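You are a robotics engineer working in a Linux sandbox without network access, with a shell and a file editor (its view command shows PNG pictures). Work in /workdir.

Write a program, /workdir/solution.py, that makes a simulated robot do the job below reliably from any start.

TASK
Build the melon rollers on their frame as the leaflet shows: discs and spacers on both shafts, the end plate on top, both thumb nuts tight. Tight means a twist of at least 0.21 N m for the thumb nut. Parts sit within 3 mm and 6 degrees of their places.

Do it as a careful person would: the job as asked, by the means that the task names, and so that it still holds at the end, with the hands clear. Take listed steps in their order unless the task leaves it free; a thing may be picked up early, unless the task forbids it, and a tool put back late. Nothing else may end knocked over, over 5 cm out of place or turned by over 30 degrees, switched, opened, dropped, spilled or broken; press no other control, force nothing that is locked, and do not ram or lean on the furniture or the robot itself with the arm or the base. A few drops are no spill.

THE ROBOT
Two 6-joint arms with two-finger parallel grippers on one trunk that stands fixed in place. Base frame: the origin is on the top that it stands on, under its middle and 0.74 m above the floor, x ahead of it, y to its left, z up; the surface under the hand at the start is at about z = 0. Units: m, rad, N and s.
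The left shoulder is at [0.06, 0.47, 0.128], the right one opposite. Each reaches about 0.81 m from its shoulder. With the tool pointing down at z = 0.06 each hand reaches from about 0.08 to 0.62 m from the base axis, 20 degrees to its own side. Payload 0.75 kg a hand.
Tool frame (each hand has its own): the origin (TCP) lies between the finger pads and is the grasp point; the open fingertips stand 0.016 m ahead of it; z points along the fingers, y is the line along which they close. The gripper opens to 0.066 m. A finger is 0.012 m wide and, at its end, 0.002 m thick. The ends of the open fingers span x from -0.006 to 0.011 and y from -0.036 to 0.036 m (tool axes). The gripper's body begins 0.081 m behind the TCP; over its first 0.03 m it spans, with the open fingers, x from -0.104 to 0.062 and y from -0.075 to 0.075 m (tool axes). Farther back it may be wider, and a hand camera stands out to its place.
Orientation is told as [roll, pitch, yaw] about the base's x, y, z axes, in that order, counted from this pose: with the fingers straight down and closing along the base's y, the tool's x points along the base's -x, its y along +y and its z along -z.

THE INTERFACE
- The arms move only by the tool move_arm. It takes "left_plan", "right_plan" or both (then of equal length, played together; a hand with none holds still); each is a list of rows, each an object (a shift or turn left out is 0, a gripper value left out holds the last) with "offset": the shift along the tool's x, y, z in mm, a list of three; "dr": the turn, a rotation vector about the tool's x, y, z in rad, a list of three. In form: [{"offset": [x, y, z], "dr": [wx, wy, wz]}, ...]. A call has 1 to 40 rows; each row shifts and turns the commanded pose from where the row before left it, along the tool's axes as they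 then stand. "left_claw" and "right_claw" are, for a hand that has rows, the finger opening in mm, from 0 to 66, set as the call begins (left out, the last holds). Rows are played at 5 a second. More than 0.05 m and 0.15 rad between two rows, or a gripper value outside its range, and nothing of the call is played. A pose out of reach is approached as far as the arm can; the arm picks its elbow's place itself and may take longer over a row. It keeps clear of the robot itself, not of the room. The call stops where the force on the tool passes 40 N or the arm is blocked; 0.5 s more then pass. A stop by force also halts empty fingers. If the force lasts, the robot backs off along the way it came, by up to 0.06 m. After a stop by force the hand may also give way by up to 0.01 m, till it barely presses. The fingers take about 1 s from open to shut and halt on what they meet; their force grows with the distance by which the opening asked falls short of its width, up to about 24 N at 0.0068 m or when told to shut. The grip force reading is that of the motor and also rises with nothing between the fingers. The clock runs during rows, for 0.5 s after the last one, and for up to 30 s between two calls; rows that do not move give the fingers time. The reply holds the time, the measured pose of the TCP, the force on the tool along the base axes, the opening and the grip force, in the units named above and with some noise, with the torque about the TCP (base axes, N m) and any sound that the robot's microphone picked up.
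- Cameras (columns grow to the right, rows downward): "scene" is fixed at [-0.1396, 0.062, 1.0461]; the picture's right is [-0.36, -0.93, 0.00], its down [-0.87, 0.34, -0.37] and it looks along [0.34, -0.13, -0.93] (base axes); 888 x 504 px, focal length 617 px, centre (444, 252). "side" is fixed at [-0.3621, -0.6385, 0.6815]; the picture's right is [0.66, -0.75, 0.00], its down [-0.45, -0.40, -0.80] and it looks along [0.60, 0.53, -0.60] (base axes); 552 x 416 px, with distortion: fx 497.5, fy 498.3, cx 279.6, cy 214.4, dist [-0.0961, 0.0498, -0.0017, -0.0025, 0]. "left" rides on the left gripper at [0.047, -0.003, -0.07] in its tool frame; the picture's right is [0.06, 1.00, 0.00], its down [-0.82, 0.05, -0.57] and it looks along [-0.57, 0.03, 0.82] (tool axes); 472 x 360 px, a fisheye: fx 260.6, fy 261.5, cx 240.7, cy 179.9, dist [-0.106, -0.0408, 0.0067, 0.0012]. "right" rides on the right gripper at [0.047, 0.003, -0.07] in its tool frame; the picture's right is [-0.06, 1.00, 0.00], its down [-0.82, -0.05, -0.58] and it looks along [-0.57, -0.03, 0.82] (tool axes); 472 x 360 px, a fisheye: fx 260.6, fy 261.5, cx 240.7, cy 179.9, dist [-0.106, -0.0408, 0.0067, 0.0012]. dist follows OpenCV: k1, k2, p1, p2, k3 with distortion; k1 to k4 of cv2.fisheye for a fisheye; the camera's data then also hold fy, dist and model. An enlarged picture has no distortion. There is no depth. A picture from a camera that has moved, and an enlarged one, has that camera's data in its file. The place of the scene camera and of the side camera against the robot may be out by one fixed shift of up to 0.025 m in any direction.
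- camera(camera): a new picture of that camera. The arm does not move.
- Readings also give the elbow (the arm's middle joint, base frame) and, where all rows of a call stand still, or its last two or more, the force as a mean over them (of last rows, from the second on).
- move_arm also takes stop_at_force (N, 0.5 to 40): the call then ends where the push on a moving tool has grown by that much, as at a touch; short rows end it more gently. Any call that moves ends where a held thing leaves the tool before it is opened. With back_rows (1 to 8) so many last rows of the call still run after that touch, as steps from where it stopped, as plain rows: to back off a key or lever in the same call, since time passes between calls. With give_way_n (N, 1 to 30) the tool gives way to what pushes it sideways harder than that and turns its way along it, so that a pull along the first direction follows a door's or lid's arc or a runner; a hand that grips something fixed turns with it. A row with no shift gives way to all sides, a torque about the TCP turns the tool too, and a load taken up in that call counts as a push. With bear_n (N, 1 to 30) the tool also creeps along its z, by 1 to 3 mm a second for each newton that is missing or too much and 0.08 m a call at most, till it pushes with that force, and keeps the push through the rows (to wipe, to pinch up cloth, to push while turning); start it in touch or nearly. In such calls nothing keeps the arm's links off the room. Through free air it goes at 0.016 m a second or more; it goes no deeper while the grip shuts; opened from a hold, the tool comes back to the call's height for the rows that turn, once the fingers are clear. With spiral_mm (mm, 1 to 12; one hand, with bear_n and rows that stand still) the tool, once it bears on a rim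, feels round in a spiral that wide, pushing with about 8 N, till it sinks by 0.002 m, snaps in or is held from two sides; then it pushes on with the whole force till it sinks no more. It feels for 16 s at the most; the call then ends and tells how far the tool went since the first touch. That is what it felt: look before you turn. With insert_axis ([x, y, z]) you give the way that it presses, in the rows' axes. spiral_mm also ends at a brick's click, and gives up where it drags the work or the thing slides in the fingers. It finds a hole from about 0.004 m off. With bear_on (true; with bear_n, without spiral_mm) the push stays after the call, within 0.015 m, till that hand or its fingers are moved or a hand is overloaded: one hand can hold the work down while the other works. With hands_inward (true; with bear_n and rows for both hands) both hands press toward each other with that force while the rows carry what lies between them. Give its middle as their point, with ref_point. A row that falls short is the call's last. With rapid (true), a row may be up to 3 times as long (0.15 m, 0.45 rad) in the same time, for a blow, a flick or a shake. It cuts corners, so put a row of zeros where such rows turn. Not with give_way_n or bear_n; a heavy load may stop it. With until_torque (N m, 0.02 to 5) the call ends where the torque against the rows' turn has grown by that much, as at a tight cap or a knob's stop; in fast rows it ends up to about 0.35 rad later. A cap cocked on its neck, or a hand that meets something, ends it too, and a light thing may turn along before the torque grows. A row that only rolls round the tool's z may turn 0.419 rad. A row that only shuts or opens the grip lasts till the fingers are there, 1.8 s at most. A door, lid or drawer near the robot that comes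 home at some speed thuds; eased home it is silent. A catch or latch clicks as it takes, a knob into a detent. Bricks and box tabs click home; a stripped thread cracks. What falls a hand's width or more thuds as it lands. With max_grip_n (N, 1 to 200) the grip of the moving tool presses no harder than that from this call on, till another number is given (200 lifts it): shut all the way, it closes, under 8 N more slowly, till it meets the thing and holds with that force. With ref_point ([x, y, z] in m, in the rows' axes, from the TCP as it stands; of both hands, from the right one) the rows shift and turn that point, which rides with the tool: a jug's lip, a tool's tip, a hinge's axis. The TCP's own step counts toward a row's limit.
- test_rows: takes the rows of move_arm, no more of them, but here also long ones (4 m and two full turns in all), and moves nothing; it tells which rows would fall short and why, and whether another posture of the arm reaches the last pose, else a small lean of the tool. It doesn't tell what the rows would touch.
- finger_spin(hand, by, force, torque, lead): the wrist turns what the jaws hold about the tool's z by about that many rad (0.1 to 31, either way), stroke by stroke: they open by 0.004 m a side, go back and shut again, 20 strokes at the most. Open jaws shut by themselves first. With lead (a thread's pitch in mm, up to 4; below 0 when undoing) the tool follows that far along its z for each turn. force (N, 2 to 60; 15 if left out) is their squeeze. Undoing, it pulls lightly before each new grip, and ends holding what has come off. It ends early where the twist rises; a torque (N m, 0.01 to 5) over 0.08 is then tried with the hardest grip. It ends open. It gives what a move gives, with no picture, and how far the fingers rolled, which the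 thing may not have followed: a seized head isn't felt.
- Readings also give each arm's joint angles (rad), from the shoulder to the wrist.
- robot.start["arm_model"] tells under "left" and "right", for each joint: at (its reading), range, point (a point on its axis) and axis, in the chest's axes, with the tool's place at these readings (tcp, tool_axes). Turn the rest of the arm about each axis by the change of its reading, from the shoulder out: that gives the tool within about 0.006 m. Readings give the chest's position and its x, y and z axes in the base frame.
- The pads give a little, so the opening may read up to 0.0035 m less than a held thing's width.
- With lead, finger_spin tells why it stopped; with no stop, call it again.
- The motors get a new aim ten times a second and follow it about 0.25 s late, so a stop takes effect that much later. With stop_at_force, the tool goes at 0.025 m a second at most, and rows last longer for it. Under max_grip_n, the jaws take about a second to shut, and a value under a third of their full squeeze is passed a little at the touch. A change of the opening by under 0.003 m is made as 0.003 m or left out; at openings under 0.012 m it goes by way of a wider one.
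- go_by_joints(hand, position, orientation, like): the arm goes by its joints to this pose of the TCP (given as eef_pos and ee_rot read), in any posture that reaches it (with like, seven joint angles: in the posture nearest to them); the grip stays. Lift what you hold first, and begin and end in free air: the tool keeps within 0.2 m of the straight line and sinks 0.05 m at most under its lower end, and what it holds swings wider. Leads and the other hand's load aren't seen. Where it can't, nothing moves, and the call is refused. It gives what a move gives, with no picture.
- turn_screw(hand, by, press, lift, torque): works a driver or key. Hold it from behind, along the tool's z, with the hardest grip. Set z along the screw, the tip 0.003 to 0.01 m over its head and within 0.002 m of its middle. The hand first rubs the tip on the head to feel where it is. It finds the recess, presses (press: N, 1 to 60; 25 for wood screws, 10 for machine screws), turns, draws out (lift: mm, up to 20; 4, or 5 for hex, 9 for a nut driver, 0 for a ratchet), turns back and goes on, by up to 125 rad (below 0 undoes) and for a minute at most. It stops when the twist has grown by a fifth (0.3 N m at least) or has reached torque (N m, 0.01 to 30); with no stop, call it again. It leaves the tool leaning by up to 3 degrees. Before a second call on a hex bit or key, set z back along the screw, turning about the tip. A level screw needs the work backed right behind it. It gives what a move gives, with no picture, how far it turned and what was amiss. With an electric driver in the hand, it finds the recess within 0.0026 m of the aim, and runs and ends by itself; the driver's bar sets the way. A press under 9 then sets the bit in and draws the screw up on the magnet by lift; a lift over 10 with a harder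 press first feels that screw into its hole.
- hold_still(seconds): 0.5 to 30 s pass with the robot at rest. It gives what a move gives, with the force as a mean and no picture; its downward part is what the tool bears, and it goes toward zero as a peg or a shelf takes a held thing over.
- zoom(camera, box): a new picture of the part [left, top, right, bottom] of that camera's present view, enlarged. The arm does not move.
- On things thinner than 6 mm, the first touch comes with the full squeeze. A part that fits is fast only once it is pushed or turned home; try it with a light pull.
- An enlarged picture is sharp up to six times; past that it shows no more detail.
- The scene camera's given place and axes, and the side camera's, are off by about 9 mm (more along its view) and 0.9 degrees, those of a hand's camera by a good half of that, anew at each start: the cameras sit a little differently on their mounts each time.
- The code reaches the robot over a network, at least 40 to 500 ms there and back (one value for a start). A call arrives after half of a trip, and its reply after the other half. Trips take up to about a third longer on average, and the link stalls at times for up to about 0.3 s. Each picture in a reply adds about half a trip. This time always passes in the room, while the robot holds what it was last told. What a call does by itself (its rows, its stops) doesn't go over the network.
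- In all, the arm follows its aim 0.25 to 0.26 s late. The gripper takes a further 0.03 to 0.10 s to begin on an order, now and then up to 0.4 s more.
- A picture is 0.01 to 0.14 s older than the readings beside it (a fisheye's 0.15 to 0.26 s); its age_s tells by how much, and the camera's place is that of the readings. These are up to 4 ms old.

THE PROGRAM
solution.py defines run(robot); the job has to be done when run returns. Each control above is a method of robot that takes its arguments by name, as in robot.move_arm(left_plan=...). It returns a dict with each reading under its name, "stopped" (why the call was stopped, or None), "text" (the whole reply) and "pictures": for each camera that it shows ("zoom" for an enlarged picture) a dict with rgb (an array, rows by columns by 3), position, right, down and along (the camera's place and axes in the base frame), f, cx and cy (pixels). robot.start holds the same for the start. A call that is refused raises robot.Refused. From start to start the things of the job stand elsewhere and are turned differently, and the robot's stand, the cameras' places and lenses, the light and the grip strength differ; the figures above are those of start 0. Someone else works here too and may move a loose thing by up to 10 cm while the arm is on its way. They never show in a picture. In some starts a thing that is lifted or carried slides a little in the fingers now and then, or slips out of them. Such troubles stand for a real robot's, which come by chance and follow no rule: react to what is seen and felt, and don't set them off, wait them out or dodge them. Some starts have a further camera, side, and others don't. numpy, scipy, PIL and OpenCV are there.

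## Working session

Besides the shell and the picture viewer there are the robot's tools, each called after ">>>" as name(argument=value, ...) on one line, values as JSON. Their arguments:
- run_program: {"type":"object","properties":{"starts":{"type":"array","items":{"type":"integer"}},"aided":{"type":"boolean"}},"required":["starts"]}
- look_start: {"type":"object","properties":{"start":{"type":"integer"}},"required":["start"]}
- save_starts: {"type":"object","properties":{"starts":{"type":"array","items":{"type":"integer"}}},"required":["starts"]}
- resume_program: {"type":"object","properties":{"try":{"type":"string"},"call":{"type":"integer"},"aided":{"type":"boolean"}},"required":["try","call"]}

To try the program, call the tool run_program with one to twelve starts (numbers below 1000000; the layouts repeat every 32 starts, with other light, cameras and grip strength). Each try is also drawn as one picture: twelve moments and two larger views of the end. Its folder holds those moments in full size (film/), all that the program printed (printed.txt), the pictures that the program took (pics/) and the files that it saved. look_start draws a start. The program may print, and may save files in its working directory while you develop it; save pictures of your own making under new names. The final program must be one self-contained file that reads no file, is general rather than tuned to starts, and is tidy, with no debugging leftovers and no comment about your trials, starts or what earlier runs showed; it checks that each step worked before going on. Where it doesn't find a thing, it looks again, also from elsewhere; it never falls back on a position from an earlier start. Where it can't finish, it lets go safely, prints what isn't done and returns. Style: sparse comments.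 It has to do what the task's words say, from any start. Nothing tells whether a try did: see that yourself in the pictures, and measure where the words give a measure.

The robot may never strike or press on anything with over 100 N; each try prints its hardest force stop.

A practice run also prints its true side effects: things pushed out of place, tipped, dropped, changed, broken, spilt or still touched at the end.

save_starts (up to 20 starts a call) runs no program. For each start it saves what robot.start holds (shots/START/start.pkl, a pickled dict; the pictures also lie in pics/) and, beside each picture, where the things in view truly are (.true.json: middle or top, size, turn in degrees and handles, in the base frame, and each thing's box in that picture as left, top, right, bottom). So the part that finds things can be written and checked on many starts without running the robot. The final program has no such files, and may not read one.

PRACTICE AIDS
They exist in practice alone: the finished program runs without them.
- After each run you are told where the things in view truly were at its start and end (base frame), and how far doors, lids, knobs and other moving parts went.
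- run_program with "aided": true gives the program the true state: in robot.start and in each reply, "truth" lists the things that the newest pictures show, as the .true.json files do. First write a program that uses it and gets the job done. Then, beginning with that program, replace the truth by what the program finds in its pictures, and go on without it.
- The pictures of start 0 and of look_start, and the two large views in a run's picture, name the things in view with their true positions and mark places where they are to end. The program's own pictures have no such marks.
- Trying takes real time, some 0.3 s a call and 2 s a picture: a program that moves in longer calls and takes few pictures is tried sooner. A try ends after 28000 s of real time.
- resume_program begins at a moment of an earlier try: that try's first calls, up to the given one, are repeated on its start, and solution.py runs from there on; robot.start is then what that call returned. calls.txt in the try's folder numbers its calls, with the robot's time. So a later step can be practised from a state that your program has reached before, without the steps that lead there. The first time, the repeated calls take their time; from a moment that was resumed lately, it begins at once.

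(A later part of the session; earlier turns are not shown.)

```bash
cd /workdir; cat dev/p_job.py
```

```text
# The leaflet's order, from the bottom up.
LAYERS = ['large disc', 'medium disc', 'small disc', 'spacer', 'small disc', 'medium disc', 'large disc']
STEPS = [(kind, side) for kind in LAYERS for side in (0, 1)] + [('end plate', 0), ('thumb nut', 0), ('thumb nut', 1)]
# Survey poses: waist (deg), radius, height, wrist roll (deg), lean (deg).
TOUR = [(0, .24, .24, -90, 0), (85, .27, .21, -140, 0), (52, .47, .21, -110, 0), (40, .30, .21, -60, -20),
        (50, .22, .11, -30, 0), (15, .32, .21, 0, 0), (85, .30, .24, 0, -15), (112, .30, .22, 10, 15),
        (75, .22, .11, 50, 0), (50, .46, .21, 20, 0), (60, .30, .21, 100, 15), (55, .44, .24, 140, 0)]
WIDE = [90, 0, 390, 230]
PITCH, TIGHT, TWIST = 1.25 * MM, .21, .33
NUT_TOP = PLATE_TOP + SHAPES['thumb nut'].height


class Job:
    def __init__(self, robot):
        self.robot = robot
        self.arms = [Arm(robot, 'left'), Arm(robot, 'right')]
        self.table = Table(self.arms)
        self.scene, self.colours = None, {}
        self.scene_size = np.array(robot.start['pictures']['scene']['rgb'].shape[1::-1])
        self.todo, self.offered, self.goal, self.astray = list(STEPS), False, None, None

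    # Moving about

    def rise(self, arm):
        p, R = arm.pose
        if p[2] < TRAVEL - .006:
            tops = at_height(p + np.arange(0, .1, .01)[:, None] * unit(arm.shoulder - p), TRAVEL)
            arm.go(tops[np.argmax(arm.joints(tops, R)[:, 2] > LIMITS[2, 0] - .1)], R, step=.03)

    def drive(self, arm, p, R, claw=None):
        self.rise(arm)
        for q in self.table.route(arm, arm.joints(p, R)):
            arm.sweep(q, claw)

    def park(self, arm):
        rest = at_height(arm.shoulder + [.22, 0, 0], .25)
        if norm(arm.pose[0] - rest) > .03:
            self.drive(arm, rest, DOWN, .066)

    def travel(self, arm, p, R, claw=None):
        for other in self.arms:
            if other is not arm:
                self.park(other)
        self.goal = arm, p, R
        self.drive(arm, p, R, claw)

    # Looking

    def zoom(self, arm, box=WIDE, state='loose'):
        arm.settle()
        picture = Picture(self.robot.zoom(camera=arm.name, box=box)['pictures']['zoom'], arm.name, state)
        creep = fk(arm.shoulder, arm.joints_behind(picture))[0] - fk(arm.shoulder, arm.q)[0]; note('creep', creep * 1e3) if norm(creep) > .0006 else 0  # DEV
        arm.q = arm.joints_behind(picture)
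        picture.t, picture.R = arm.camera(arm.q)
        return picture

    def overview(self):
        for arm in self.arms:
            self.park(arm)
        pictures = []
        for corner in np.array([[0, 0], [0, .45], [.45, 0], [.45, .45]]):
            box = (np.r_[corner, corner + .55] * np.tile(self.scene_size, 2)).astype(int).tolist()
            pictures.append(Picture(self.robot.zoom(camera='scene', box=box)['pictures']['zoom'], 'scene'))
            pictures[-1].t, pictures[-1].R = self.scene or pictures[-1].told
        return pictures

    def tour(self, arm):
        pictures, inward = [], -np.sign(arm.shoulder[1])
        for waist, radius, height, roll, lean in TOUR:
            waist, roll, lean = np.radians([inward * waist, inward * roll, lean])
            p = at_height(arm.shoulder + radius * rz(waist)[:, 0], height)
            arm.sweep(arm.joints(p, rz(waist - roll) @ ry(-lean) @ DOWN), .066)
            pictures.append(self.zoom(arm))
        self.park(arm)
        return pictures

    def look_round(self):
        return {'scene': self.overview(), **{arm.name: self.tour(arm) for arm in self.arms}}

    def views_of(self, p, close=False):
        pictures = []
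        for way in self.table.viewpoints(p):
            self.travel(way.arm, way.p, way.R, .066)
            pictures.append(self.zoom(way.arm, way.arm.box(ring(.045, 8, p)[0]) if close else WIDE))
        return pictures

    def survey(self):
        """Looks at the whole table from many sides, and maps it anew."""
        views = self.look_round()
        pictures = sum(views.values(), [])
        if self.scene is None:
            self.colours = {name: table_colour(views[name]) for name in views}
            self.scene = calibrate(self.arms, views, self.colours)
        if self.table.centre is None:
            frame = find_frame(pictures, [self.colours[picture.camera] for picture in pictures])
            if frame is None:
                raise Setback('the frame was not found')
            self.table.set_frame(*frame)
        self.table.parts = []
        self.notice(pictures, 1)
        note('map', sorted((p.kind[:3], (p.p[:2] * 1e3).round().astype(int).tolist(), round(float(p.score), 1)) for p in self.table.parts))  # DEV

    def notice(self, pictures, least=.55):
        """Adds to the map what the pictures show in places that it holds to be empty."""
        table = self.table
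        seen = [part for picture in pictures for part in find_parts(picture, self.colours[picture.camera])]
        groups = [sorted((seen[i] for i in group), key=lambda part: -part.score) for group in cluster(seen, .012)]
        merged = [group[0]._replace(p=at_height(np.median([part.p for part in group], 0), SHAPES[group[0].kind].height),
                                    score=sum(part.score for part in group)) for group in groups]
        count = len(table.parts)
        for part in sorted(merged, key=lambda part: -part.score):
            taken = [footprint(other) for other in table.parts] + [table.jig]
            if part.score > least and gap_to(at_height(part.p, 0)[None], taken) > .005:
                table.parts.append(part)
                note('noticed', part.kind, part.p * 1e3, part.score) if len(pictures) < 9 else 0  # DEV
        return table.parts[count:]

    def missing(self, kind):
        return len(self.table.standing(kind)) < sum(step[0] == kind for step in self.todo)

    def search(self, kind, near, laid):
        """Looks round the place, then over the whole table, and maps the part however it lies."""
        table, near = self.table, at_height(near, .015)
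        for everywhere in (False, True):
            pictures = sum(self.look_round().values(), []) if everywhere else self.views_of(near) + self.overview()
            # A nut looks much the same upside down, so it is always examined.
            suspects = [part.p for part in self.notice(pictures) if kind == 'thumb nut' and 'disc' not in part.kind]
            if self.missing(kind) and kind != 'end plate':
                suspects += [p for p in find_strays(pictures, table.clear_of, near)[:8] if table.viewpoints(p)]
            for p in suspects[:4]:
                part = find_fallen(self.views_of(p, True), kind, p, laid)
                if part:
                    table.parts = [other for other in table.parts if norm(other.p - part.p) > .012] + [part]
                    return
            if not self.missing(kind):
                return

    def find_stub(self, arm, side):
        stub = self.table.stubs[side]
        kind, foot = ('stub in plate', PLATE_TOP) if self.table.plate_on else ('stub', SHOULDER_TOP)
        for reach in (7 * MM, 20 * MM):
            view = np.vstack([ring(reach + .007, 8, at_height(stub, z))[0] for z in (STUB_TOP, foot)])
            picture = self.zoom(arm, arm.box(view))
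            p, _, score = locate(picture, kind, stub, np.eye(3), reach, [2 * MM, 2 * MM, MM, .003, .003, .003])
            note('stub', side, (p - stub) * 1e3, round(score, 2))  # DEV
            if score > .4:
                self.table.stubs[side] = at_height(p, STUB_TOP)
                return self.table.stubs[side]
        raise Setback('the shaft was not found')

    def measure_span(self, arm):
        """Finds both stubs from the pose in which the plate will be set on."""
        table = self.table
        way = table.approaches(arm, 'end plate', 0)[0]
        self.travel(arm, way.p, way.R, .066)
        stubs = [self.find_stub(arm, side) for side in (0, 1)]
        near = int((stubs[1] - stubs[0]) @ way.R[:, 0] > 0)
        table.stubs[1 - near] = stubs[near] + 2 * SPAN * unit(stubs[1 - near] - stubs[near])

    def in_hand(self, arm, least=.38, play=.02):
        """Pose of the held part's top in the tool's axes, and how well its outline fits."""
        shape, plate = SHAPES[arm.held], arm.held == 'end plate'
        p, R = arm.pose
        top = (shape.height - GRIP_HEIGHT) * UP
        box = WIDE if plate else arm.box(p + ring(shape.radius + .008, 8, top)[0] @ DOWN @ R.T)
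        picture = self.zoom(arm, box, 'held')
        picture.t, picture.R = DOWN @ arm.mount[0], DOWN @ arm.mount[1]
        slack = [2 * MM, MM, 2 * MM, .01, .05 if plate or 'disc' in arm.held else play, .02]
        rough = [locate(picture, arm.held, top + z * MM * UP, np.eye(3), 6 * MM, slack) for z in (3, 0, -3, -6)]
        top, axes, score = max((picture.fit(arm.held, *fit[:2], slack, MM) for fit in rough), key=last)
        note('held', arm.held, top * 1e3, np.degrees(logr(axes)), round(score, 2))  # DEV
        if score < least or axes[2, 2] < np.cos(.12):
            raise Setback('the part has slid in the fingers')
        return DOWN @ top, DOWN @ axes, score

    def look_at(self, way, kind, side):
        """The top of the part on its shaft, and how well its outline fits there (-1 if the colour is wrong)."""
        table, arm, shape = self.table, way.arm, SHAPES[kind]
        top = at_height(way.p, table.stacks[side] + shape.height)
        if kind == 'end plate':
            self.travel(arm, way.p + .02 * UP, way.R, .066)
            picture, top = self.zoom(arm), at_height(top, PLATE_TOP)
        elif kind == 'thumb nut':
            self.travel(arm, way.p + .008 * UP, way.R, .044)
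            top = at_height(top, NUT_TOP + .004)
            picture = self.zoom(arm, arm.box(ring(.028, 8, top)[0]))
        else:
            self.travel(arm, way.p - .7 * LOOK_BACK * way.R[:, 0], way.R)
            picture = self.zoom(arm, arm.box(ring(shape.radius + .008, 8, top)[0]), 'stacked')
        slack = [2 * MM, 2 * MM, 4 * MM, .02, .02, .02]
        p, _, score = max((locate(picture, kind, top + z * UP, rz(table.yaw), 4 * MM, slack)
                           for z in (-4 * MM, 0, 4 * MM)), key=last)
        kinds = kinds_by_colour(picture, p, self.colours[arm.name]) + ['end plate']
        note('seated', kind, side, (p - top) * 1e3, np.degrees(logr(rz(-table.yaw) @ _)), round(score, 2), kinds[:-1])  # DEV
        return p, score * (norm(p - top) < 8 * MM) if kind in kinds else -1

    def inspect(self, kind, side):
        """Looks for the part on its shaft, from up to three sides. Returns the arm that saw it and its top."""
        ways, votes = [way for arm in self.arms for way in self.table.approaches(arm, kind, side)], 0
        for _ in range(3):
            if ways:
                way = min(ways, key=lambda way: way.cost + abs(way.arm.joints(way.p, way.R) - way.arm.q).sum())
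                top, score = self.look_at(way, kind, side)
                votes += kind in LAYERS and score >= 0
                if score > .4 or votes == 2:
                    return way.arm, top
                ways = [other for other in ways if np.linalg.norm(other.R - way.R) > 1.8]
        return None

    # Handling

    def close_up(self, arm, part):
        """Corrects the part's place on the map by a picture from just above it."""
        table, picture = self.table, self.zoom(arm)
        top, axes, score = locate(picture, part.kind, part.p, rz(part.yaw), 8 * MM, ON_TABLE)
        note('close', (top - part.p) * 1e3, round(score, 2))  # DEV
        table.remove(part)
        if score < .45:
            self.astray = part.kind, part.p
            self.rise(arm)
            self.notice([picture, self.zoom(arm)])
            raise Setback('the part is no longer there')
        seen = part._replace(p=picture.at_level(top, SHAPES[part.kind].height))
        if part.kind == 'end plate':
            seen = seen._replace(yaw=heading(axes[:, 0]))
        table.parts.append(seen)
        if norm(seen.p - part.p) > 6 * MM or abs(wrap(seen.yaw - part.yaw)) > .1:
            raise Setback('the part has shifted')
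        return seen

    def pick(self, part, grasp):
        arm, R = grasp.arm, grasp.R
        note('pick', arm.reply['time'], part.kind, arm.name, part.p * 1e3, 'lean', round(np.degrees(grasp.lean)), 'cost', round(grasp.cost, 1))  # DEV
        self.travel(arm, at_height(grasp.p, TRAVEL), R, opening(part.kind))
        if self.notice([self.zoom(arm)]):
            raise Setback('something has moved')
        arm.check(grasp.p, R)
        arm.go(grasp.p + .03 * UP, R)
        seen = part if part.tilt else self.close_up(arm, part)
        p, R = grasp.p + seen.p - part.p, rz(seen.yaw - part.yaw) @ R
        arm.go(p + .02 * UP, R, within=MM)
        arm.go(p, R, step=.008, within=MM)
        note('at', (arm.pose[0] - p) * 1e3, arm.force)  # DEV
        arm.grip(0)
        note('grip', arm.width, arm.reply[arm.name + '_grasp_force'])  # DEV
        if not self.fits(arm, part.kind):
            raise Setback('the fingers missed the part')
        self.table.remove(seen)
        shift = p - grasp_point(seen, R)
        if norm(shift) > 3 * MM:
            self.table.parts.append(seen._replace(p=seen.p + .02 * unit(shift)))
            arm.go(p + .02 * unit(shift), R, step=.005, free=False)
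            self.release(arm, opening(part.kind))
            raise Setback('the part had to be drawn away from the robot first')
        arm.held, arm.lean = part.kind, grasp.lean
        arm.axis = R.T @ axis_of(part) if part.tilt else None
        self.rise(arm)

    def fits(self, arm, kind):
        return -.0075 < arm.width - 2 * SHAPES[kind].radius < .002

    def release(self, arm, width):
        arm.held = None
        arm.grip(width)
        self.rise(arm)

    def set_down(self, arm, takers):
        part = Part(arm.held, SHAPES[arm.held].height * UP, 0, 1)
        _, put, spot = self.table.spot_for(part, arm, arm.lean, takers, arm.axis)
        if put is None:
            raise Stuck('there is no free place for the ' + arm.held)
        note('put', spot.p * 1e3)  # DEV
        self.travel(arm, at_height(put.p, TRAVEL), put.R)
        if self.notice([self.zoom(arm)]):
            raise Setback('something has moved')
        arm.check(put.p, put.R)
        arm.go(put.p + .015 * UP, put.R)
        arm.go(put.p, put.R, step=.005, free=False)
        self.table.parts.append(spot)
        self.release(arm, opening(part.kind))

    def free_hands(self):
        for arm in self.arms:
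            if arm.adrift:
                arm.rebase()
            if arm.held and self.fits(arm, arm.held):
                self.offered = False
                self.set_down(arm, self.table.takers(arm.held))
            elif arm.held or arm.pose[0][2] < TRAVEL - .01:
                self.astray = (arm.held, arm.pose[0]) if arm.held else self.astray
                self.release(arm, min(max(arm.width + .012, .04), .066))

    def recover(self, kind, near):
        """Brings a missing part back onto the map. One that lies on its side is stood up, and looked at again."""
        table, laid, self.astray = self.table, np.zeros(3), (kind, near)
        for _ in range(10):
            for part in [part for part in table.parts if part.tilt]:
                table.remove(part)
                near, laid = part.p, at_height(axis_of(part), 0)
            if self.missing(kind):
                self.search(kind, near, laid)
            part = next((part for part in table.parts if part.tilt), None)
            if part is None:
                self.astray = None
                return
            _, grasp, lean = table.righting(part, np.r_[LEANS, STEEP])
            note('right', np.degrees([part.yaw, part.tilt, grasp.lean, lean]) if grasp else None)  # DEV
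            if grasp is None:
                break
            self.pick(part, grasp)
            grasp.arm.lean = lean
            self.set_down(grasp.arm, table.takers(kind))
        raise Stuck(f'a fallen {kind} could not be stood up')

    def clear_frame(self):
        for _ in range(4):
            move = self.table.hemmed_in()
            if move is None:
                return
            self.pick(*move)
            self.free_hands()

    def fetch(self, kind, side):
        """Returns the arm that holds the part upright, after moving the part into its reach if need be."""
        for _ in range(4):
            move = self.table.next_move(kind, side)
            if move is None:
                self.recover(kind, self.table.centre)
                move = self.table.next_move(kind, side)
            if move is None:
                self.survey()
                move = self.table.next_move(kind, side)
            if move is None:
                raise Stuck(f'no {kind} was found within reach')
            part, grasp, direct = move
            if direct and kind == 'end plate':
                self.measure_span(grasp.arm)
            self.pick(part, grasp)
            if direct:
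                return grasp.arm
            self.set_down(grasp.arm, self.table.takers(kind, [side]))
        raise Setback('the part did not come within reach')

    # Fitting

    def aim(self, arm, side):
        """Measures the shaft and the held part. Returns the tool's pose that sets the part's underside on the stub."""
        table, kind = self.table, arm.held
        ways = table.approaches(arm, kind, side)
        if not ways:
            raise Setback('this arm cannot reach the shaft')
        # A nut starts with the wrist wound back, so that it can be turned at once.
        roll = {'thumb nut': -1.5, 'end plate': arm.joints(ways[0].p, ways[0].R)[5]}.get(kind, arm.q[5])
        way = min(ways, key=lambda way: way.cost + .15 * abs(arm.joints(way.p, way.R)[5] - roll))
        if kind == 'end plate':
            self.travel(arm, way.p, way.R)
            top, axes, _ = self.in_hand(arm)
            target, span = np.mean(table.stubs, 0), table.stubs[1] - table.stubs[0]
            wanted = rz(heading(way.R @ DOWN[0]) + wrap(heading(span) - heading(way.R @ DOWN[0]), np.pi))
        else:
            self.travel(arm, way.p - LOOK_BACK * way.R[:, 0], way.R)
            top, axes, _ = self.in_hand(arm)
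            target, wanted = self.find_stub(arm, side), way.R @ DOWN
        R = wanted @ axes.T
        return target + SHAPES[kind].height * UP - R @ top, R

    def press(self, arm, p, R, level):
        """Lines up above the level, aims a little below p, and returns the height at which the hand comes to rest."""
        arm.go(at_height(p, level + .006), R, step=.005, within=.5 * MM)
        arm.go(p - .010 * UP, R, step=.004, free=False)
        note('lower', (arm.pose[0] - p) * 1e3, arm.force)  # DEV
        return arm.pose[0][2]

    def lower(self, arm, edge, R, sink=.006, tries=9):
        """Lowers the held part past an edge. Where it catches, it is lifted and tried a little to the side."""
        level = edge[2]
        for p in [edge, edge, *ring(1.3 * MM, 3, edge)[0], *(edge - ring(1.3 * MM, 3)[0]), edge][:tries]:
            height = self.press(arm, p, R, level)
            if height < level - sink:
                return p
            level = max(level, height)
        raise Caught('the part did not go on')

    def thread(self, arm, side, touch, R):
        kind = arm.held
        shoulder, seat = (touch[2] - STUB_TOP + z for z in (SHOULDER_TOP, self.table.stacks[side]))
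        p = self.lower(arm, touch, R)
        p = self.lower(arm, at_height(p, shoulder), R)
        arm.held = None
        arm.go(at_height(p, max(LOWEST, seat + .002)), R, step=.008, free=False)
        note('down', (arm.pose[0] - at_height(p, max(LOWEST, seat + .002))) * 1e3, arm.force)  # DEV
        self.release(arm, opening(kind))

    def cap(self, arm, side, touch, R):
        p = self.lower(arm, touch, R)
        arm.held = None
        arm.go(p + (SHOULDER_TOP - STUB_TOP - .002) * UP, R, step=.004, free=False)
        note('down', (arm.pose[0] - at_height(p, touch[2] - STUB_TOP + SHOULDER_TOP)) * 1e3, arm.force)  # DEV
        self.release(arm, .066)

    def start_nut(self, arm, side, touch, R):
        """A touch on the plate gives the height of the stub's end. A slide in the fingers doesn't count as sinking."""
        beside, rise = touch + self.table.aside(side), STUB_TOP - PLATE_TOP
        arm.go(beside + .01 * UP, R)
        level = self.press(arm, beside - rise * UP, R, touch[2] - rise) + rise
        arm.go(at_height(beside, level + .008), R, step=.01)
        arm.go(at_height(touch, level + .008), R, step=.02)
        top, _, score = self.in_hand(arm, 0, .15)
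        self.lower(arm, at_height(touch, level), R, sink=.0022, tries=5)
        slid = norm(self.in_hand(arm, .6 * score, .15)[0] - top)
        note('nutsink', round((level - arm.pose[0][2]) * 1e3, 1), round(slid * 1e3, 1))  # DEV
        if level - arm.pose[0][2] - slid < .0022:
            raise Setback('the nut did not go on')
        arm.held = None
        arm.roll(min(1.5, self.stroke_range(arm, touch)[1] - arm.q[5]), .3, PITCH)
        self.release(arm, .044)

    def offer(self, arm, side):
        fit = {'end plate': self.cap, 'thumb nut': self.start_nut}.get(arm.held, self.thread)
        for _ in range(2):
            touch, R = self.aim(arm, side)
            self.offered = True
            try:
                return fit(arm, side, touch, R)
            except Caught:
                self.offered = False
        raise Setback('the part did not go on')

    def stroke_range(self, arm, p):
        """The longest stretch of wrist angles in which the hand turns clear of the robot."""
        q = np.tile(arm.joints(p, DOWN), (57, 1))
        q[:, 5] = np.linspace(-2.8, 2.8, len(q))
        p, R = fk(arm.shoulder, q + arm.offsets)
        runs, _ = ndi.label(gap_to(p[:, None] + gripper(.044) @ tr(R), [POST]) > .015)
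        return q[runs == np.bincount(runs[runs > 0]).argmax(), 5][[0, -1]]

    def stroke(self, arm, top, start, angle, step, torque):
        """Grips the nut anew at this wrist angle and turns it. Tells whether the torque was reached."""
        arm.grip(.044)
        arm.roll(start - arm.q[5])
        p = at_height(top, max(top[2], NUT_TOP) + .002)
        if norm((arm.pose[0] - p) * [1, 1, .4]) > .6 * MM:
            arm.go(p, rz(heading(arm.pose[1] @ DOWN[0])) @ DOWN, step=.01, within=.6 * MM)
        arm.grip(0)
        if not self.fits(arm, 'thumb nut'):
            raise Setback('the nut is not on its shaft')
        stopped = arm.roll(angle, step, lead=PITCH, until_torque=torque)
        note('turn', torque, round(arm.q[5] - start, 3), round((top[2] - NUT_TOP) * 1e3, 1), (arm.pose[0] - p) * 1e3, arm.width, arm.reply[arm.name + '_ft_torque'][2], arm.force, bool(stopped))  # DEV
        return bool(stopped)

    def tighten(self, arm, top):
        """Runs the nut down in long strokes until it bears, then twists it slowly until the torque is met twice."""
        low, high = self.stroke_range(arm, top)
        firm, misses = 0, 0
        while firm < 2:
            if top[2] < NUT_TOP - .008 or misses > 8:
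                raise Setback('the nut does not draw tight')
            if firm or self.stroke(arm, top, low, high - low, .4 if top[2] > NUT_TOP + .003 else .2, .15):
                met = self.stroke(arm, top, (low + high) / 2 - .6, 1.2, .05, max(TWIST - .02 * misses, TIGHT + .02))
                firm, misses = firm + met, misses + (not met)
            else:
                top = top - PITCH * (high - low) / (2 * np.pi) * UP
        self.release(arm, .044)

    def is_on(self, kind, side):
        """Checks the part that was offered; a nut is tightened as well."""
        seen = self.inspect(kind, side)
        if seen and kind == 'thumb nut':
            self.tighten(*seen)
            seen = self.inspect(kind, side)
            if not seen or seen[1][2] > NUT_TOP + .0045:
                raise Setback('the nut is not down on the plate')
        return bool(seen)

    def add(self, kind, side):
        table, self.offered = self.table, False
        for _ in range(30):
            try:
                self.free_hands()
                if table.centre is None:
                    self.survey()
                if self.offered and self.is_on(kind, side):
                    table.plate_on |= kind == 'end plate'
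                    table.stacks[side] += SHAPES[kind].height * (kind in LAYERS)
                    self.astray = None
                    return
                if self.offered or self.astray:
                    self.recover(*self.astray or (kind, table.stubs[side]))
                if self.offered and self.missing(kind):
                    raise Stuck(f'the {kind} is neither on its shaft nor on the table')
                self.offered = False
                self.clear_frame()
                self.offer(self.fetch(kind, side), side)
            except (Setback, self.robot.Refused) as setback:
                note('SETBACK', max(a.reply['time'] for a in self.arms), str(setback)[:150])  # DEV
                if isinstance(setback, Barred) and self.goal:
                    table.refused.append(self.goal)
        raise Stuck(f'the {kind} would not go on')

    def build(self):
        while self.todo:
            save(self)  # DEV
            self.add(*self.todo[0])
            self.todo.pop(0)

    def withdraw(self):
        """Frees both hands and draws them back; a part with no place to go is let down where it is."""
        for attempt in range(6):
            with suppress(Exception):
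                for arm in self.arms:
                    if arm.held and attempt > 1:
                        arm.let_down()
                        self.release(arm, opening(arm.held))
                self.free_hands()
                for arm in self.arms:
                    self.park(arm)
                return


def run(robot):
    robot = Proxy(robot)  # DEV
    job = Job(robot)
    restore(job)  # DEV
    try:
        job.build()
    except Exception as why:
        __import__('traceback').print_exc()  # DEV
        print(f'Stopped: {why}. Not done:', ', '.join(f'{kind} (shaft {side + 1})' for kind, side in job.todo))
    job.withdraw()
    finish(job)  # DEV
```

```bash
cd /workdir; cat dev/p_plan.py
```

```text
Grasp = namedtuple('Grasp', 'cost arm p R lean')
Prism = namedtuple('Prism', 'x y top radius yaw length width slant', defaults=[0] * 5)
POST = Prism(.024, 0, 9, .024, slant=.313)
TRAVEL, LOWEST, GRIP_HEIGHT, LOOK_BACK = .192, .085, .0193, .04
LEANS = np.radians([0, 10, -10, 18, -18, 25, -25, 31, -31, 36])
STEEP = np.radians([-37, 46])
YAWS = np.radians(np.arange(0, 360, 10))


def opening(kind):
    return min(2 * SHAPES[kind].radius + .015, .066)


def slab(xs, ys, zs):
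    axes = [np.linspace(*span, int(np.ptp(span) / 16) + 2) for span in (xs, ys)]
    return np.stack(np.meshgrid(*axes, zs), -1).reshape(-1, 3) * MM


BODY = np.vstack([slab((-30, 30), (-76, 76), [-81]), slab((-108, -40), (-23, 23), [-84, -125]),
                  slab((40, 62), (-11, 11), [-64]), slab((-30, 30), (-30, 30), [-160, -220])])
FINGER = np.vstack([slab((-6, 10), (0, 3), [16]), slab((-10, 13), (0, 8), [0]),
                    slab((-17, 19), (0, 16), [-20]), slab((-26, 28), (0, 25), [-45])])


def gripper(width, held=None):
    finger = FINGER + [0, width / 2, 0]
    plate = [slab((-78, 78), (-28, 28), [19])] if held == 'end plate' else []
    return np.vstack([BODY, finger, finger * [1, -1, 1]] + plate)


def grasp_point(part, R):
    """The TCP that sets the pads round the part's middle, with the fingertips just off the table."""
    lowest = (FINGER[FINGER[:, 2] > .01] @ R[..., 2, :, None])[..., 0].min(-1)
    gap = max(.0033, SHAPES[part.kind].radius * np.sin(part.tilt) - .012)
    return (part.p - .009 * R[..., 2]) * [1, 1, 0] + np.multiply.outer(gap - lowest, UP)


def reachable(arm, p, R):
    q = arm.joints(p, R)
    return ((q > LIMITS[:, 0]) & (q < LIMITS[:, 1])).all(-1)


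def forearm(arm, p, R):
    """Points along the underside of the forearm."""
    q = arm.joints(p, R)
    along = (rz(q[:, 0]) @ ry(q[:, 1] + q[:, 2]))[:, None, :, 2]
    return (p - HAND * R[..., 2] - .035 * UP)[:, None] - np.arange(0, .2, .03)[:, None] * along


def footprint(part):
    shape = SHAPES[part.kind]
    if part.kind == 'end plate':
        return Prism(*part.p[:2], shape.height, 0, part.yaw, PLATE_END, shape.radius)
    return Prism(*part.p[:2], shape.height, shape.radius)


def gap_to(points, prisms):
    """Smallest distance from each set of points to the prisms."""
    x, y, top, radius, yaw, length, width, slant = np.array(prisms, np.float32).T[..., None]
    points = points.astype(np.float32)[..., None, :, :]
    dx, dy, c, s = points[..., 0] + slant * points[..., 2] - x, points[..., 1] - y, np.cos(yaw), np.sin(yaw)
    side = np.hypot(np.maximum(abs(dx * c + dy * s) - length, 0), np.maximum(abs(dy * c - dx * s) - width, 0))
    return np.maximum(side - radius, points[..., 2] - top).min((-1, -2))


def post_gap(arm, p, points):
    """Gap to the robot's post while the hand comes in from its shoulder's side and goes down to p."""
    high, inward = at_height(p, TRAVEL), unit(at_height(arm.shoulder - p, 0))
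    stops = [p, (p + high) / 2] + [high + pull * inward for pull in np.arange(0, .17, .04)]
    return np.min([gap_to(stop[:, None] + points, [POST]) for stop in stops], 0)


class Table:
    """What stands where, and where the hands can go."""

    def __init__(self, arms):
        self.arms, self.parts, self.refused = arms, [], []
        self.robot = [POST, Prism(0, 0, .07, .054)]
        for x, y, _ in (arm.shoulder for arm in arms):
            self.robot += [Prism(x, y, .08, .108), Prism(x, y, .18, .068), Prism(x - .1, y, .08, 0, 0, .1, .05)]
        self.centre = None

    def set_frame(self, centre, yaw):
        self.centre, self.yaw = centre, yaw
        self.jig = Prism(*centre[:2], .014, 0, yaw, *JIG)
        self.stubs = [at_height(centre + rz(yaw)[:, 0] * side * SPAN, STUB_TOP) for side in (-1, 1)]
        self.stacks, self.plate_on = [BASE_TOP] * 2, False

    def prisms(self, near, skip=None, finished=False, reach=.25):
        prisms = [footprint(part) for part in self.parts if part is not skip and norm(part.p - near) < reach]
        if self.centre is not None:
            prisms.append(self.jig)
            for stub, stack in zip(self.stubs, self.stacks):
                prisms.append(Prism(*stub[:2], STUB_TOP, .007))
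                prisms.append(Prism(*stub[:2], SHOULDER_TOP if finished else stack, .026))
            if self.plate_on or (finished and skip.kind == 'thumb nut'):
                prisms.append(Prism(*self.centre[:2], .166, 0, self.yaw, PLATE_END, .028))
        return prisms + self.robot

    def remove(self, part):
        self.parts = [other for other in self.parts if other is not part]

    def standing(self, kind):
        return [part for part in self.parts if part.kind == kind and not part.tilt]

    def clear_of(self, points):
        """Which points of the working area lie outside everything on the map."""
        known = [footprint(part) for part in self.parts] + [self.jig] + self.robot
        inside = (abs(points[..., :2] - [.23, 0]) < [.33, .58]).all(-1)
        return inside & (gap_to(at_height(points, 0)[..., None, :], known) > .005)

    def allowed(self, arm, p, R):
        fine = reachable(arm, p, R) & reachable(arm, at_height(p, TRAVEL), R)
        for other, p_bad, R_bad in self.refused:
            fine &= (other is not arm) | (norm((p - p_bad)[:, :2]) > .045) | (norm(norm(R - R_bad)) > .4)
        return fine

    def grasps(self, arm, part, leans=LEANS, skip=None, finished=False):
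        """The ways to take a part (or to set it down there), cheapest first."""
        out, oblong = at_height(part.p - arm.shoulder, 0), part.kind == 'end plate' or .4 < part.tilt < 3
        yaws = part.yaw + np.array([0, np.pi]) if oblong else heading(out) + YAWS
        yaw, lean = (a.ravel() for a in np.meshgrid(yaws, leans))
        R = rz(yaw) @ ry(-lean) @ DOWN
        # Next to the arm's foot, a leaning hand takes the part a little off its middle.
        shift = np.clip(.131 - norm(out), 0, .014) * np.cos(yaw - heading(out)) * (lean != 0)
        p = grasp_point(part, R) + shift[:, None] * rz(yaw)[..., 0]
        fine = self.allowed(arm, p, R)
        if not fine.any():
            return []
        p, R, lean = p[fine], R[fine], lean[fine]
        points = p[:, None] + gripper(opening(part.kind)) @ tr(R)
        gap = gap_to(np.hstack([points, forearm(arm, p, R)]), self.prisms(part.p, skip or part, finished))
        gap = np.minimum(gap, points[:, :len(BODY), 2].min(1) - .012)
        if part.p[0] < .13:
            gap = np.minimum(gap, post_gap(arm, p, points - p[:, None]))
        if part.p[0] > self.centre[0] + .17:
            # The leaflet may slope up from just behind a far part.
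            overhang = .055 * abs(np.cos(part.yaw)) if part.kind == 'end plate' else 0
            foot = part.p[0] + SHAPES[part.kind].radius + overhang + .02
            gap = np.minimum(gap, (foot + .8 * points[..., 2] - points[..., 0]).min(1))
        q = arm.joints(at_height(p, TRAVEL), R)
        cost = (np.maximum(.016 - gap, 0) / .005) ** 2 + abs(lean) + .15 * abs(q[:, 5]) + .5 * abs(q[:, 3]) \
            + 2 * np.maximum(.8 - q[:, 2], 0)
        return [Grasp(cost[i], arm, p[i], R[i], lean[i]) for i in np.argsort(cost) if gap[i] > .003]

    def aside(self, side):
        """The step from a stub to a free spot on the plate."""
        return .032 * unit(self.stubs[1 - side] - self.stubs[side])

    def approaches(self, arm, kind, side):
        """The upright poses from which the arm can fit a part, cheapest first."""
        over = np.mean(self.stubs, 0) if kind == 'end plate' else self.stubs[side]
        R = rz(self.yaw + (np.array([0, np.pi]) if kind == 'end plate' else YAWS)) @ DOWN
        low = at_height(over, max(LOWEST, self.stacks[side] + GRIP_HEIGHT)) + 0 * R[:, 0]
        high = at_height(low, TRAVEL)
        looking = high - LOOK_BACK * R[..., 0]
        fine = self.allowed(arm, low, R) & reachable(arm, looking, R)
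        if kind == 'thumb nut':
            fine &= reachable(arm, high + self.aside(side), R)
        points = gripper(opening(kind)) @ tr(R)
        gap = np.minimum(post_gap(arm, low, points), post_gap(arm, looking, points))
        if kind != 'end plate':
            other = Prism(*self.stubs[1 - side][:2], self.stacks[1 - side], .026)
            gap = np.minimum(gap, gap_to(low[:, None] + points, [other]) + .008)
        q = arm.joints(high, R)
        cost = (np.maximum(.02 - gap, 0) / .005) ** 2 + .1 * abs(q[:, 5]) + 2 * np.maximum(.8 - q[:, 2], 0)
        if kind != 'end plate':
            cost += .4 * (arm.shoulder @ (over - self.stubs[1 - side]) < 0)
        return [Grasp(cost[i], arm, high[i], R[i], 0.) for i in np.argsort(cost) if fine[i] and gap[i] > .005]

    def viewpoints(self, p):
        """Up to three poses, as far apart as can be, from which one arm's camera sees this place."""
        R, options = (rz(YAWS)[:, None] @ ry(np.array([0, -.3])) @ DOWN).reshape(-1, 3, 3), []
        back = R @ [.3, 0, -1]
        tcp = p + back * (TRAVEL - p[2]) / back[:, 2:]
        sight = p + np.linspace(.2, 1, 20)[:, None] * (tcp + R @ [.047, 0, -.07] - p)[:, None]
        clear = gap_to(sight, self.prisms(p, reach=0)) > .005
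        for arm in self.arms:
            fine = self.allowed(arm, tcp, R) & (post_gap(arm, tcp, gripper(.066) @ tr(R)) > .01)
            usable = np.flatnonzero(fine & clear if (fine & clear).any() else fine)
            if len(usable):
                picks = np.unique(usable[[0, len(usable) // 3, 2 * len(usable) // 3]])
                options.append((len(usable), [Grasp(0, arm, tcp[i], R[i], 0.) for i in picks]))
        return max(options, key=first, default=(0, []))[1]

    def righting(self, part, leans):
        """Cost, grasp and lean at release that turn a fallen part up by a quarter turn at most, or just move it."""
        options, turn = [(np.inf, None, None)], min(part.tilt, np.pi / 2)
        for grasp in (grasp for arm in self.arms for grasp in self.grasps(arm, part, leans)):
            way = -np.sign(grasp.lean if part.tilt > 3 else grasp.R[:, 0] @ rz(part.yaw)[:, 0])
            lean = np.clip(grasp.lean + way * turn, *STEEP)
            short = turn - abs(lean - grasp.lean)
            cost, lean = (5 * short, lean) if short < .3 else (20, grasp.lean)
            options.append((grasp.cost + cost, grasp, lean))
        return min(options, key=first)

    def free_spots(self, part):
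        """Places round the frame where the part would lie clear of everything else."""
        spots = plane(part.p[2], .02).reshape(-1, 3)
        spots = spots[(spots[:, 0] > -.03) & (spots[:, 0] < self.centre[0] + .17) & (abs(spots[:, 1]) < .36)]
        spots = spots[np.argsort(norm(spots - self.centre))]
        prisms = self.prisms(self.centre, part, reach=1)
        for yaw in self.yaw + np.radians([0, 30, -30, 60, -60, 90]) if part.kind == 'end plate' else [0]:
            rim = slab((-78, 78), (-28, 28), [0]) @ rz(yaw).T if part.kind == 'end plate' else \
                ring(SHAPES[part.kind].radius, 12)[0]
            for spot in spots[gap_to(at_height(spots, 0)[:, None] + rim, prisms) > .018]:
                yield part._replace(p=spot, yaw=yaw)

    def spot_for(self, part, arm, lean, takers, axis=None):
        """Cost, release and place for setting a part down where it can be taken again.

        For a part that had fallen over, the axis tells how it lies in the hand.
        """
        options = [(np.inf, None, None)]
        for spot in self.free_spots(part):
            for put in self.grasps(arm, spot, [lean], part)[:1 if axis is None else 13:4]:
                if axis is not None:
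                    up = put.R @ axis
                    spot = spot._replace(yaw=heading(up), tilt=np.arctan2(norm(up[:2]), up[2]))
                takes = [self.righting(spot, STEEP)[0]] if spot.tilt > .4 else \
                    [take.cost + 4 * (other not in takers) for other in self.arms
                     for take in self.grasps(other, spot, [0], part, True)[:1]]
                options.append((put.cost + min(takes, default=np.inf), put, spot))
            if sum(option[0] < 2 + 4 * abs(lean) + 2 * spot.tilt for option in options) > 12:
                break
        return min(options, key=first)

    def relay(self, part, takers):
        """Cost and grasp for moving a part to a better place."""
        picks = {(arm, grasp.lean): grasp for arm in self.arms for grasp in self.grasps(arm, part)[::-1]}
        best = (np.inf, None)
        for pick in sorted(picks.values(), key=first):
            if pick.cost + 1 < best[0]:
                best = min(best, (pick.cost + self.spot_for(part, pick.arm, pick.lean, takers)[0], pick), key=first)
        return best

    def takers(self, kind, sides=(0, 1)):
        return [arm for arm in self.arms if any(self.approaches(arm, kind, side) for side in sides)]

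    def next_move(self, kind, side):
        """The part to take, its grasp, and whether it can go onto the frame in that grasp."""
        takers = self.takers(kind, [side])
        parts = self.standing(kind)
        moves = [(grasp.cost + self.approaches(arm, kind, side)[0].cost, part, grasp, True)
                 for arm in takers for part in parts for grasp in self.grasps(arm, part, [0])[:1]]
        for part in sorted(parts, key=lambda part: norm(part.p - self.centre)):
            if min(moves, key=first, default=[np.inf])[0] > 4:
                cost, grasp = self.relay(part, takers)
                moves.append((cost + 2.5 if grasp else np.inf, part, grasp, False))
        best = min(moves, key=first, default=[np.inf])
        return best[1:] if best[0] < np.inf else None

    def hemmed_in(self):
        """A part that the growing stacks would make hard to take, and the grasp for moving it away."""
        for part in sorted(self.parts, key=lambda part: -norm(part.p - self.centre)):
            now, later = (min([g.cost for arm in self.arms for g in self.grasps(arm, part, finished=finished)[:1]],
                              default=np.inf) for finished in (False, True))
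            if later > max(now + 1, 2.5):
                grasp = self.relay(part, self.takers(part.kind))[1]
                if grasp:
                    return part, grasp
        return None

    def route(self, arm, goal):
        """Joint waypoints to the goal, drawn in toward the shoulder as far as the robot's post asks."""
        points, routes = gripper(arm.width, arm.held), []
        for pull in np.arange(0, .3, .04):
            ends = []
            for q in (arm.q, goal):
                p, R = fk(arm.shoulder, q + arm.offsets)
                out = (p - arm.shoulder) * [1, 1, 0]
                ends.append(arm.joints(p - unit(out) * np.clip(norm(out) - .24, 0, pull), R))
            stops = [arm.q] + ends * int(pull > 0) + [goal]
            p, R = fk(arm.shoulder, np.vstack([np.linspace(a, b, 25) for a, b in zip(stops, stops[1:])]) + arm.offsets)
            gaps = gap_to(p[:, None] + points @ tr(R), [POST])
            routes.append((min(gaps.min() - min(gaps[0], gaps[-1], .025), -.001), -pull, stops[1:]))
            if routes[-1][0] >= -.001:
                break
        return max(routes, key=lambda r: r[:2])[2]
```

```bash
cd /workdir; cat dev/p_arm.py; cat dev/dbg.py; cat dev/mk.sh dev/final.sh
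```

```text
"""Builds the melon rollers: maps the table from pictures, fits each part by sight and tightens both nuts."""
from collections import namedtuple
from contextlib import suppress
from copy import copy
from itertools import combinations

import cv2
import numpy as np
from scipy import ndimage as ndi
from scipy.optimize import least_squares
from scipy.spatial.transform import Rotation

MM = 1e-3
UP = np.array([0., 0, 1])
DOWN = np.diag([-1., 1, -1])
# The arm's links (the upper one is cranked by BEND) and the joint ranges that are used.
UPPER, BEND, FORE, HAND = .306, .1957, .3, .1997
LIMITS = np.array([[-2.9, 2.9], [-1.7, 1.15], [.5, 2.95], [-1.4, 1.4], [.4, 2.08], [-2.85, 2.85]])


class Setback(Exception):
    """A step went wrong; the job looks again and retries."""


class Barred(Setback):
    """The hand could not get there."""


class Caught(Setback):
    """The held part rests on an edge."""


class Stuck(Exception):
    """The job cannot go on."""


def first(items):
    return items[0]


def last(items):
    return items[-1]


def rv(v):
    return Rotation.from_rotvec(v).as_matrix()


def logr(R):
    return Rotation.from_matrix(R).as_rotvec()


def rz(a):
    return rv(np.multiply.outer(a, UP))


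def ry(a):
    return rv(np.multiply.outer(a, [0., 1, 0]))


def norm(v):
    return np.linalg.norm(v, axis=-1)


def unit(v):
    return v / (norm(v)[..., None] + 1e-12)


def wrap(a, period=2 * np.pi):
    return (a + period / 2) % period - period / 2


def heading(v):
    return np.arctan2(v[..., 1], v[..., 0])


def at_height(p, z):
    return p * [1, 1, 0] + z * UP


def tr(R):
    return np.swapaxes(R, -1, -2)


def camera_pose(data):
    u, _, v = np.linalg.svd(np.array([data['right'], data['down'], data['along']]).T)
    return np.array(data['position'], float), u @ v


def fk(shoulder, q):
    a, b, e, r, p, w = np.moveaxis(q, -1, 0)
    R = rz(a) @ ry(b + e) @ rz(r) @ ry(p) @ rz(w)
    h = UPPER * np.sin(b + BEND) + FORE * np.sin(b + e)
    v = UPPER * np.cos(b + BEND) + FORE * np.cos(b + e)
    return shoulder + np.stack([h * np.cos(a), h * np.sin(a), v], -1) + HAND * R[..., 2], R


def ik(shoulder, p, R):
    d = p - HAND * R[..., 2] - shoulder
    a = np.arctan2(d[..., 1], d[..., 0])
    bend = np.arccos(np.clip((norm(d) ** 2 - UPPER ** 2 - FORE ** 2) / (2 * UPPER * FORE), -1, 1))
    b = np.arctan2(norm(d[..., :2]), d[..., 2]) - np.arctan2(FORE * np.sin(bend), UPPER + FORE * np.cos(bend))
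    W = tr(rz(a) @ ry(b + bend)) @ R
    return np.stack([a, b - BEND, bend + BEND, np.arctan2(W[..., 1, 2], W[..., 0, 2]),
                     np.arccos(np.clip(W[..., 2, 2], -1, 1)), np.arctan2(W[..., 2, 1], -W[..., 2, 0])], -1)


def gravity(q):
    """Rough gravity torques (N m) on shoulder and elbow."""
    elbow = 3.7 * np.sin(q[..., 1] + q[..., 2]) + .5 * np.sin(q[..., 1] + q[..., 2] + q[..., 4])
    return elbow + 6 * np.sin(q[..., 1] + BEND), elbow


class Arm:
    """One arm. Poses are true ones: the readings corrected by the joint offsets found from pictures."""

    def __init__(self, robot, name):
        self.robot, self.name = robot, name
        start = robot.start
        self.shoulder = np.array(start['chest position']) + start['arm_model'][name]['point'][1]
        self.offsets = np.zeros(6)
        self.lens = start['pictures'][name]
        self.held, self.lean, self.axis = None, 0., None
        self.adrift = self.creeping = False
        self.read(start)
        (p, R), (t, C) = self.pose, camera_pose(start['pictures'][name])
        self.mount = self.told_mount = (t - p) @ R, R.T @ C
        self.lag = np.zeros((6, 2))
        self.lag_cov = np.tile(np.diag([.005, .003]) ** 2, (6, 1, 1))
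        self.cmd = fk(self.shoulder, self.q + self.lead(self.q, 0))

    def read(self, reply):
        self.reply = reply
        R = Rotation.from_euler('xyz', reply[self.name + '_ee_rot']).as_matrix() @ DOWN
        self.q = ik(self.shoulder, np.array(reply[self.name + '_eef_pos']), R)
        self.width = reply[self.name + '_gripper_width']
        self.force = np.array(reply[self.name + '_contact_force'])  # DEV

    @property
    def pose(self):
        return fk(self.shoulder, self.q + self.offsets)

    def joints_behind(self, picture):
        t, C = picture.told
        R = C @ self.told_mount[1].T
        return ik(self.shoulder, t - R @ self.told_mount[0], R)

    def camera(self, q):
        p, R = fk(self.shoulder, q + self.offsets)
        return p + R @ self.mount[0], R @ self.mount[1]

    def box(self, points):
        """The part of the hand's fisheye picture that shows the points."""
        (t, C), lens = self.camera(self.q), self.lens
        x = unit((points - t) @ C)
        angle = np.arccos(x[:, 2:])
        bent = angle * np.polyval(np.r_[lens['dist'][::-1], 1], angle ** 2)
        uv = unit(x[:, :2]) * bent * [lens['f'], lens['fy']] + [lens['cx'], lens['cy']]
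        size = np.array(lens['rgb'].shape[1::-1])
        low = np.clip(uv.min(0), 0, size - 60)
        return np.r_[low, np.clip(uv.max(0), low + 60, size)].round().astype(int).tolist()

    def joints(self, p, R):
        return ik(self.shoulder, np.asarray(p, float), R) - self.offsets

    def lead(self, q, way):
        """How far the command must lead the joints to overcome sag and friction."""
        shoulder, elbow = gravity(q)
        sag, friction = np.zeros(q.shape), np.zeros(q.shape) + [.003, .007, .007, .002, .004, .004]
        sag[..., 1], sag[..., 2] = -.0028 * shoulder, -.001 * elbow
        friction[..., 1] += .0016 * abs(shoulder)
        return sag + self.lag[:, 0] + way * np.maximum(friction + self.lag[:, 1], 0)

    def learn(self, goal, way, travel):
        for j in range(6):
            P = self.lag_cov[j]
            P += np.diag([.001 ** 2 + (.004 * min(travel, 1)) ** 2, .0004 ** 2 + (.001 * min(travel, 1)) ** 2])
            if abs(way[j]) > .5:
                H = np.array([1, way[j]])
                gain = P @ H / (H @ P @ H + .0012 ** 2)
                self.lag[j] += gain * np.clip(goal[j] - self.q[j], -.02, .02)
                P -= np.outer(gain, H @ P)
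        self.lag[:, 1] = np.clip(self.lag[:, 1], -.005, .008)

    def send(self, rows, end, claw=None, **options):
        """Plays rows that leave the command at the given pose. Returns why the call stopped, if it did."""
        if claw is not None:
            options[self.name + '_claw'] = float(np.clip(claw / MM, 0, 66))
        self.read(self.robot.move_arm(**{self.name + '_plan': rows}, **options))
        stopped = self.reply['stopped']
        self.cmd, self.creeping = fk(self.shoulder, self.q) if stopped else end, True
        if any('out of reach' in key for key in self.reply):
            self.adrift = True
            raise Barred('the hand fell short')
        if stopped and not ('until_torque' in options and 'torque grew' in stopped):
            self.adrift = 'now the measured' not in stopped
            raise (Setback if 'left the tool' in stopped else Barred)(stopped)
        return stopped

    def settle(self):
        if self.creeping:
            self.read(self.robot.hold_still(seconds=.5))
            self.creeping = False

    def rebase(self):
        """Makes the commanded pose known again after a stop."""
        p, R = fk(self.shoulder, self.q)
        angles = Rotation.from_matrix(R @ DOWN).as_euler('xyz')
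        self.adrift = False
        self.read(self.robot.go_by_joints(hand=self.name, position=p.tolist(), orientation=angles.tolist(),
                                          like=list(self.reply[self.name + '_joint angles'])))
        self.cmd = p, R

    def rows(self, poses):
        rows, (p0, R0) = [], self.cmd
        for p, R in poses:
            n = int(max(norm(p - p0) / .0495, norm(logr(R0.T @ R)) / .148)) + 1
            turn, shift = logr(R0.T @ R) / n, (p - p0) / n
            for _ in range(n):
                row = {'offset': (R0.T @ shift / MM).tolist(), 'dr': turn.tolist()}
                p0, R0 = p0 + shift, R0 @ rv(turn)
                rows.append((row, (p0, R0)))
        return rows

    def follow(self, path, claw=None, free=True):
        """Leads the joints along the path, with the friction fed forward."""
        path = np.array(path)
        steps = np.diff(np.vstack([self.q, path]), axis=0)
        ways = np.clip(steps * len(path) ** .5 / .0015, -1, 1)
        aims = list(path + self.lead(path, ways))
        rows = self.rows([fk(self.shoulder, q) for q in aims + [aims[-1], path[-1] + self.lead(path[-1], 0)]])
        for i in range(0, len(rows), 40):
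            self.send([row for row, _ in rows[i:i + 40]], rows[i:i + 40][-1][1], claw)
        if free and abs(path[-1] - self.q).max() > .08:
            self.adrift = True
            raise Setback('the hand did not arrive')
        if free:
            self.learn(path[-1], ways[-1], abs(steps).sum(0).max())

    def sweep(self, q, claw=None):
        """Moves all joints evenly, but keeps the tool from sinking below the lower end of its way."""
        change, start, end = q - self.q, self.pose[0], fk(self.shoulder, q + self.offsets)[0]
        n = int(max(abs(change[[0, 3, 4, 5]]).max() / .13 + 2 * abs(change[0]), norm(end - start) / .04)) + 2
        p, R = fk(self.shoulder, self.q + self.offsets + np.r_[.4, np.arange(1, n), n - .4, n][:, None] / n * change)
        note('dip', round((min(start[2], end[2]) - p[:, 2].min()) * 1e3)) if p[:, 2].min() < min(start[2], end[2]) - .005 else 0  # DEV
        p[:, 2] = np.maximum(p[:, 2], min(start[2], end[2]))
        self.follow(self.joints(p, R), claw)

    def line(self, p, R, step=.04):
        """Joint path that takes the TCP straight to the pose."""
        p0, R0 = self.pose
        turn = logr(R0.T @ R)
        n = int(max(norm(p - p0) / step, norm(turn) / .13)) + 1
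        s = np.arange(1, n + 1)[:, None] / n
        if n > 3:
            s = np.r_[[[.4 / n]], s[:-1], [[1 - .4 / n]], [[1]]]
        return self.joints(p0 + s * (p - p0), R0 @ rv(s * turn))

    def go(self, p, R, step=.04, within=None, free=True):
        self.follow(self.line(p, R, step), free=free)
        for _ in range(4 if within else 0):
            if norm((self.pose[0] - p) * [1, 1, .4]) < within:
                break
            self.follow([self.joints(p, R)], free=free)

    def check(self, p, R):
        rows = [row for row, _ in self.rows([fk(self.shoulder, q) for q in self.line(p, R)])]
        if self.name + ' hand would fall short' in self.robot.test_rows(**{self.name + '_plan': rows}):
            raise Barred('the hand would fall short')

    def let_down(self):
        """Sinks until the hand or its load meets something."""
        p, R = self.cmd
        rows = self.rows([(p - UP * max(self.pose[0][2] - .02, 0), R)])
        with suppress(Barred):
            self.send([row for row, _ in rows], rows[-1][1], stop_at_force=18)

    def grip(self, width):
        self.send([{'offset': [0, 0, 0]}] * 2, self.cmd, width)

    def roll(self, angle, step=.4, lead=0., **options):
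        """Turns the last joint alone; the tool advances by the lead in each full turn."""
        n, (p, R) = int(abs(angle) / step) + 1, self.cmd
        advance = lead * angle / (2 * np.pi)
        return self.send([{'offset': [0, 0, advance / n / MM], 'dr': [0, 0, angle / n]}] * n,
                         (p + advance * R[:, 2], R @ rz(angle)), **options)


import pickle, os, io, sys
np.set_printoptions(linewidth=200, suppress=True, precision=1)
LOGF = open('log.txt', 'w')
BRIEF = []
RESUME = None
CALLS = [0]
SEEN = set()
class Proxy:
    def __init__(self, robot):
        self._r = robot
        self.start = robot.start
        if RESUME:
            self.state = pickle.load(open(RESUME, 'rb')); self.start = self.state['start']; CALLS[0] = self.state['call']
        self.Refused = robot.Refused
    def __getattr__(self, name):
        f = getattr(self._r, name)
        def g(**k):
            CALLS[0] += 1
            r = f(**k)
            if isinstance(r, dict):
                odd = {key: str(v)[:150] for key, v in r.items() if key not in self.start and key not in ('stopped', 'text', 'pictures') and (key not in SEEN or 'sound' in key or 'hear' in key)}
                SEEN.update(odd)
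                if odd: note('keys', odd)
                if any(w in r['text'] for w in ('thud', 'crack', 'click', 'sound')): note('sound', r['text'][-150:].replace('\n', ' '))
            return r
        return g
def note(*a):
    print(CALLS[0], *a, file=LOGF, flush=True)
    if a[0] in ('SETBACK', 'sound', 'noticed'): BRIEF.append(' '.join(map(str, a))[:80])
def save(job):
    if job.scene is None: return
    note('STEP', len(STEPS) - len(job.todo), job.todo[0], max(a.reply['time'] for a in job.arms))
    start = dict(job.robot.start); start['pictures'] = {n: dict(p, rgb=np.zeros(p['rgb'].shape[:2] + (0,))) for n, p in start['pictures'].items()}
    state = dict(start=start, call=CALLS[0], todo=job.todo, scene=job.scene, colours=job.colours,
                 arms=[{k: v for k, v in a.__dict__.items() if k not in ('robot', 'lens', 'reply')} for a in job.arms],
                 table=dict({k: v for k, v in job.table.__dict__.items() if k != 'robot'}, arms=None, refused=[], jig=tuple(job.table.jig), parts=[tuple(p) for p in job.table.parts]))
    try: pickle.dump(state, open('state%02d.pkl' % (len(STEPS) - len(job.todo)), 'wb'))
    except Exception as e: note('SETBACK pickle', e)
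def restore(job):
    if not RESUME: return
    s = job.robot.state
    job.todo, job.scene, job.colours = s['todo'], s['scene'], s['colours']
    for a, d in zip(job.arms, s['arms']): a.__dict__.update(d)
    job.table.__dict__.update(s['table'], arms=job.arms, parts=[Part(*p) for p in s['table']['parts']])
def finish(job):
    print('time', max(a.reply['time'] for a in job.arms), 'left', len(job.todo), '|'.join(BRIEF)[-700:])
cd /workdir/dev; cat p_arm.py p_see.py p_cal.py p_plan.py p_job.py dbg.py > ../solution.py
if [ -n "$1" ]; then echo "RESUME = '$(ls -d /workdir/runs/$1*)/state$2.pkl'" >> ../solution.py; python -c "import pickle,glob;print('call',pickle.load(open(glob.glob('/workdir/runs/$1*/state$2.pkl')[0],'rb'))['call'])"; fi
if [ -n "$3" ]; then echo "$3" >> ../solution.py; fi
python -c "compile(open('/workdir/solution.py').read(),'s','exec')"
cd /workdir/dev; cat p_arm.py p_see.py p_cal.py p_plan.py p_job.py | grep -v '# DEV$' > ../solution.py
cd ..; python -c "compile(open('/workdir/solution.py').read(),'s','exec')"; grep -n "note(\|DEV\|Proxy" solution.py; wc solution.py; awk 'length>120{print FILENAME": "FNR": "length}' solution.py
```

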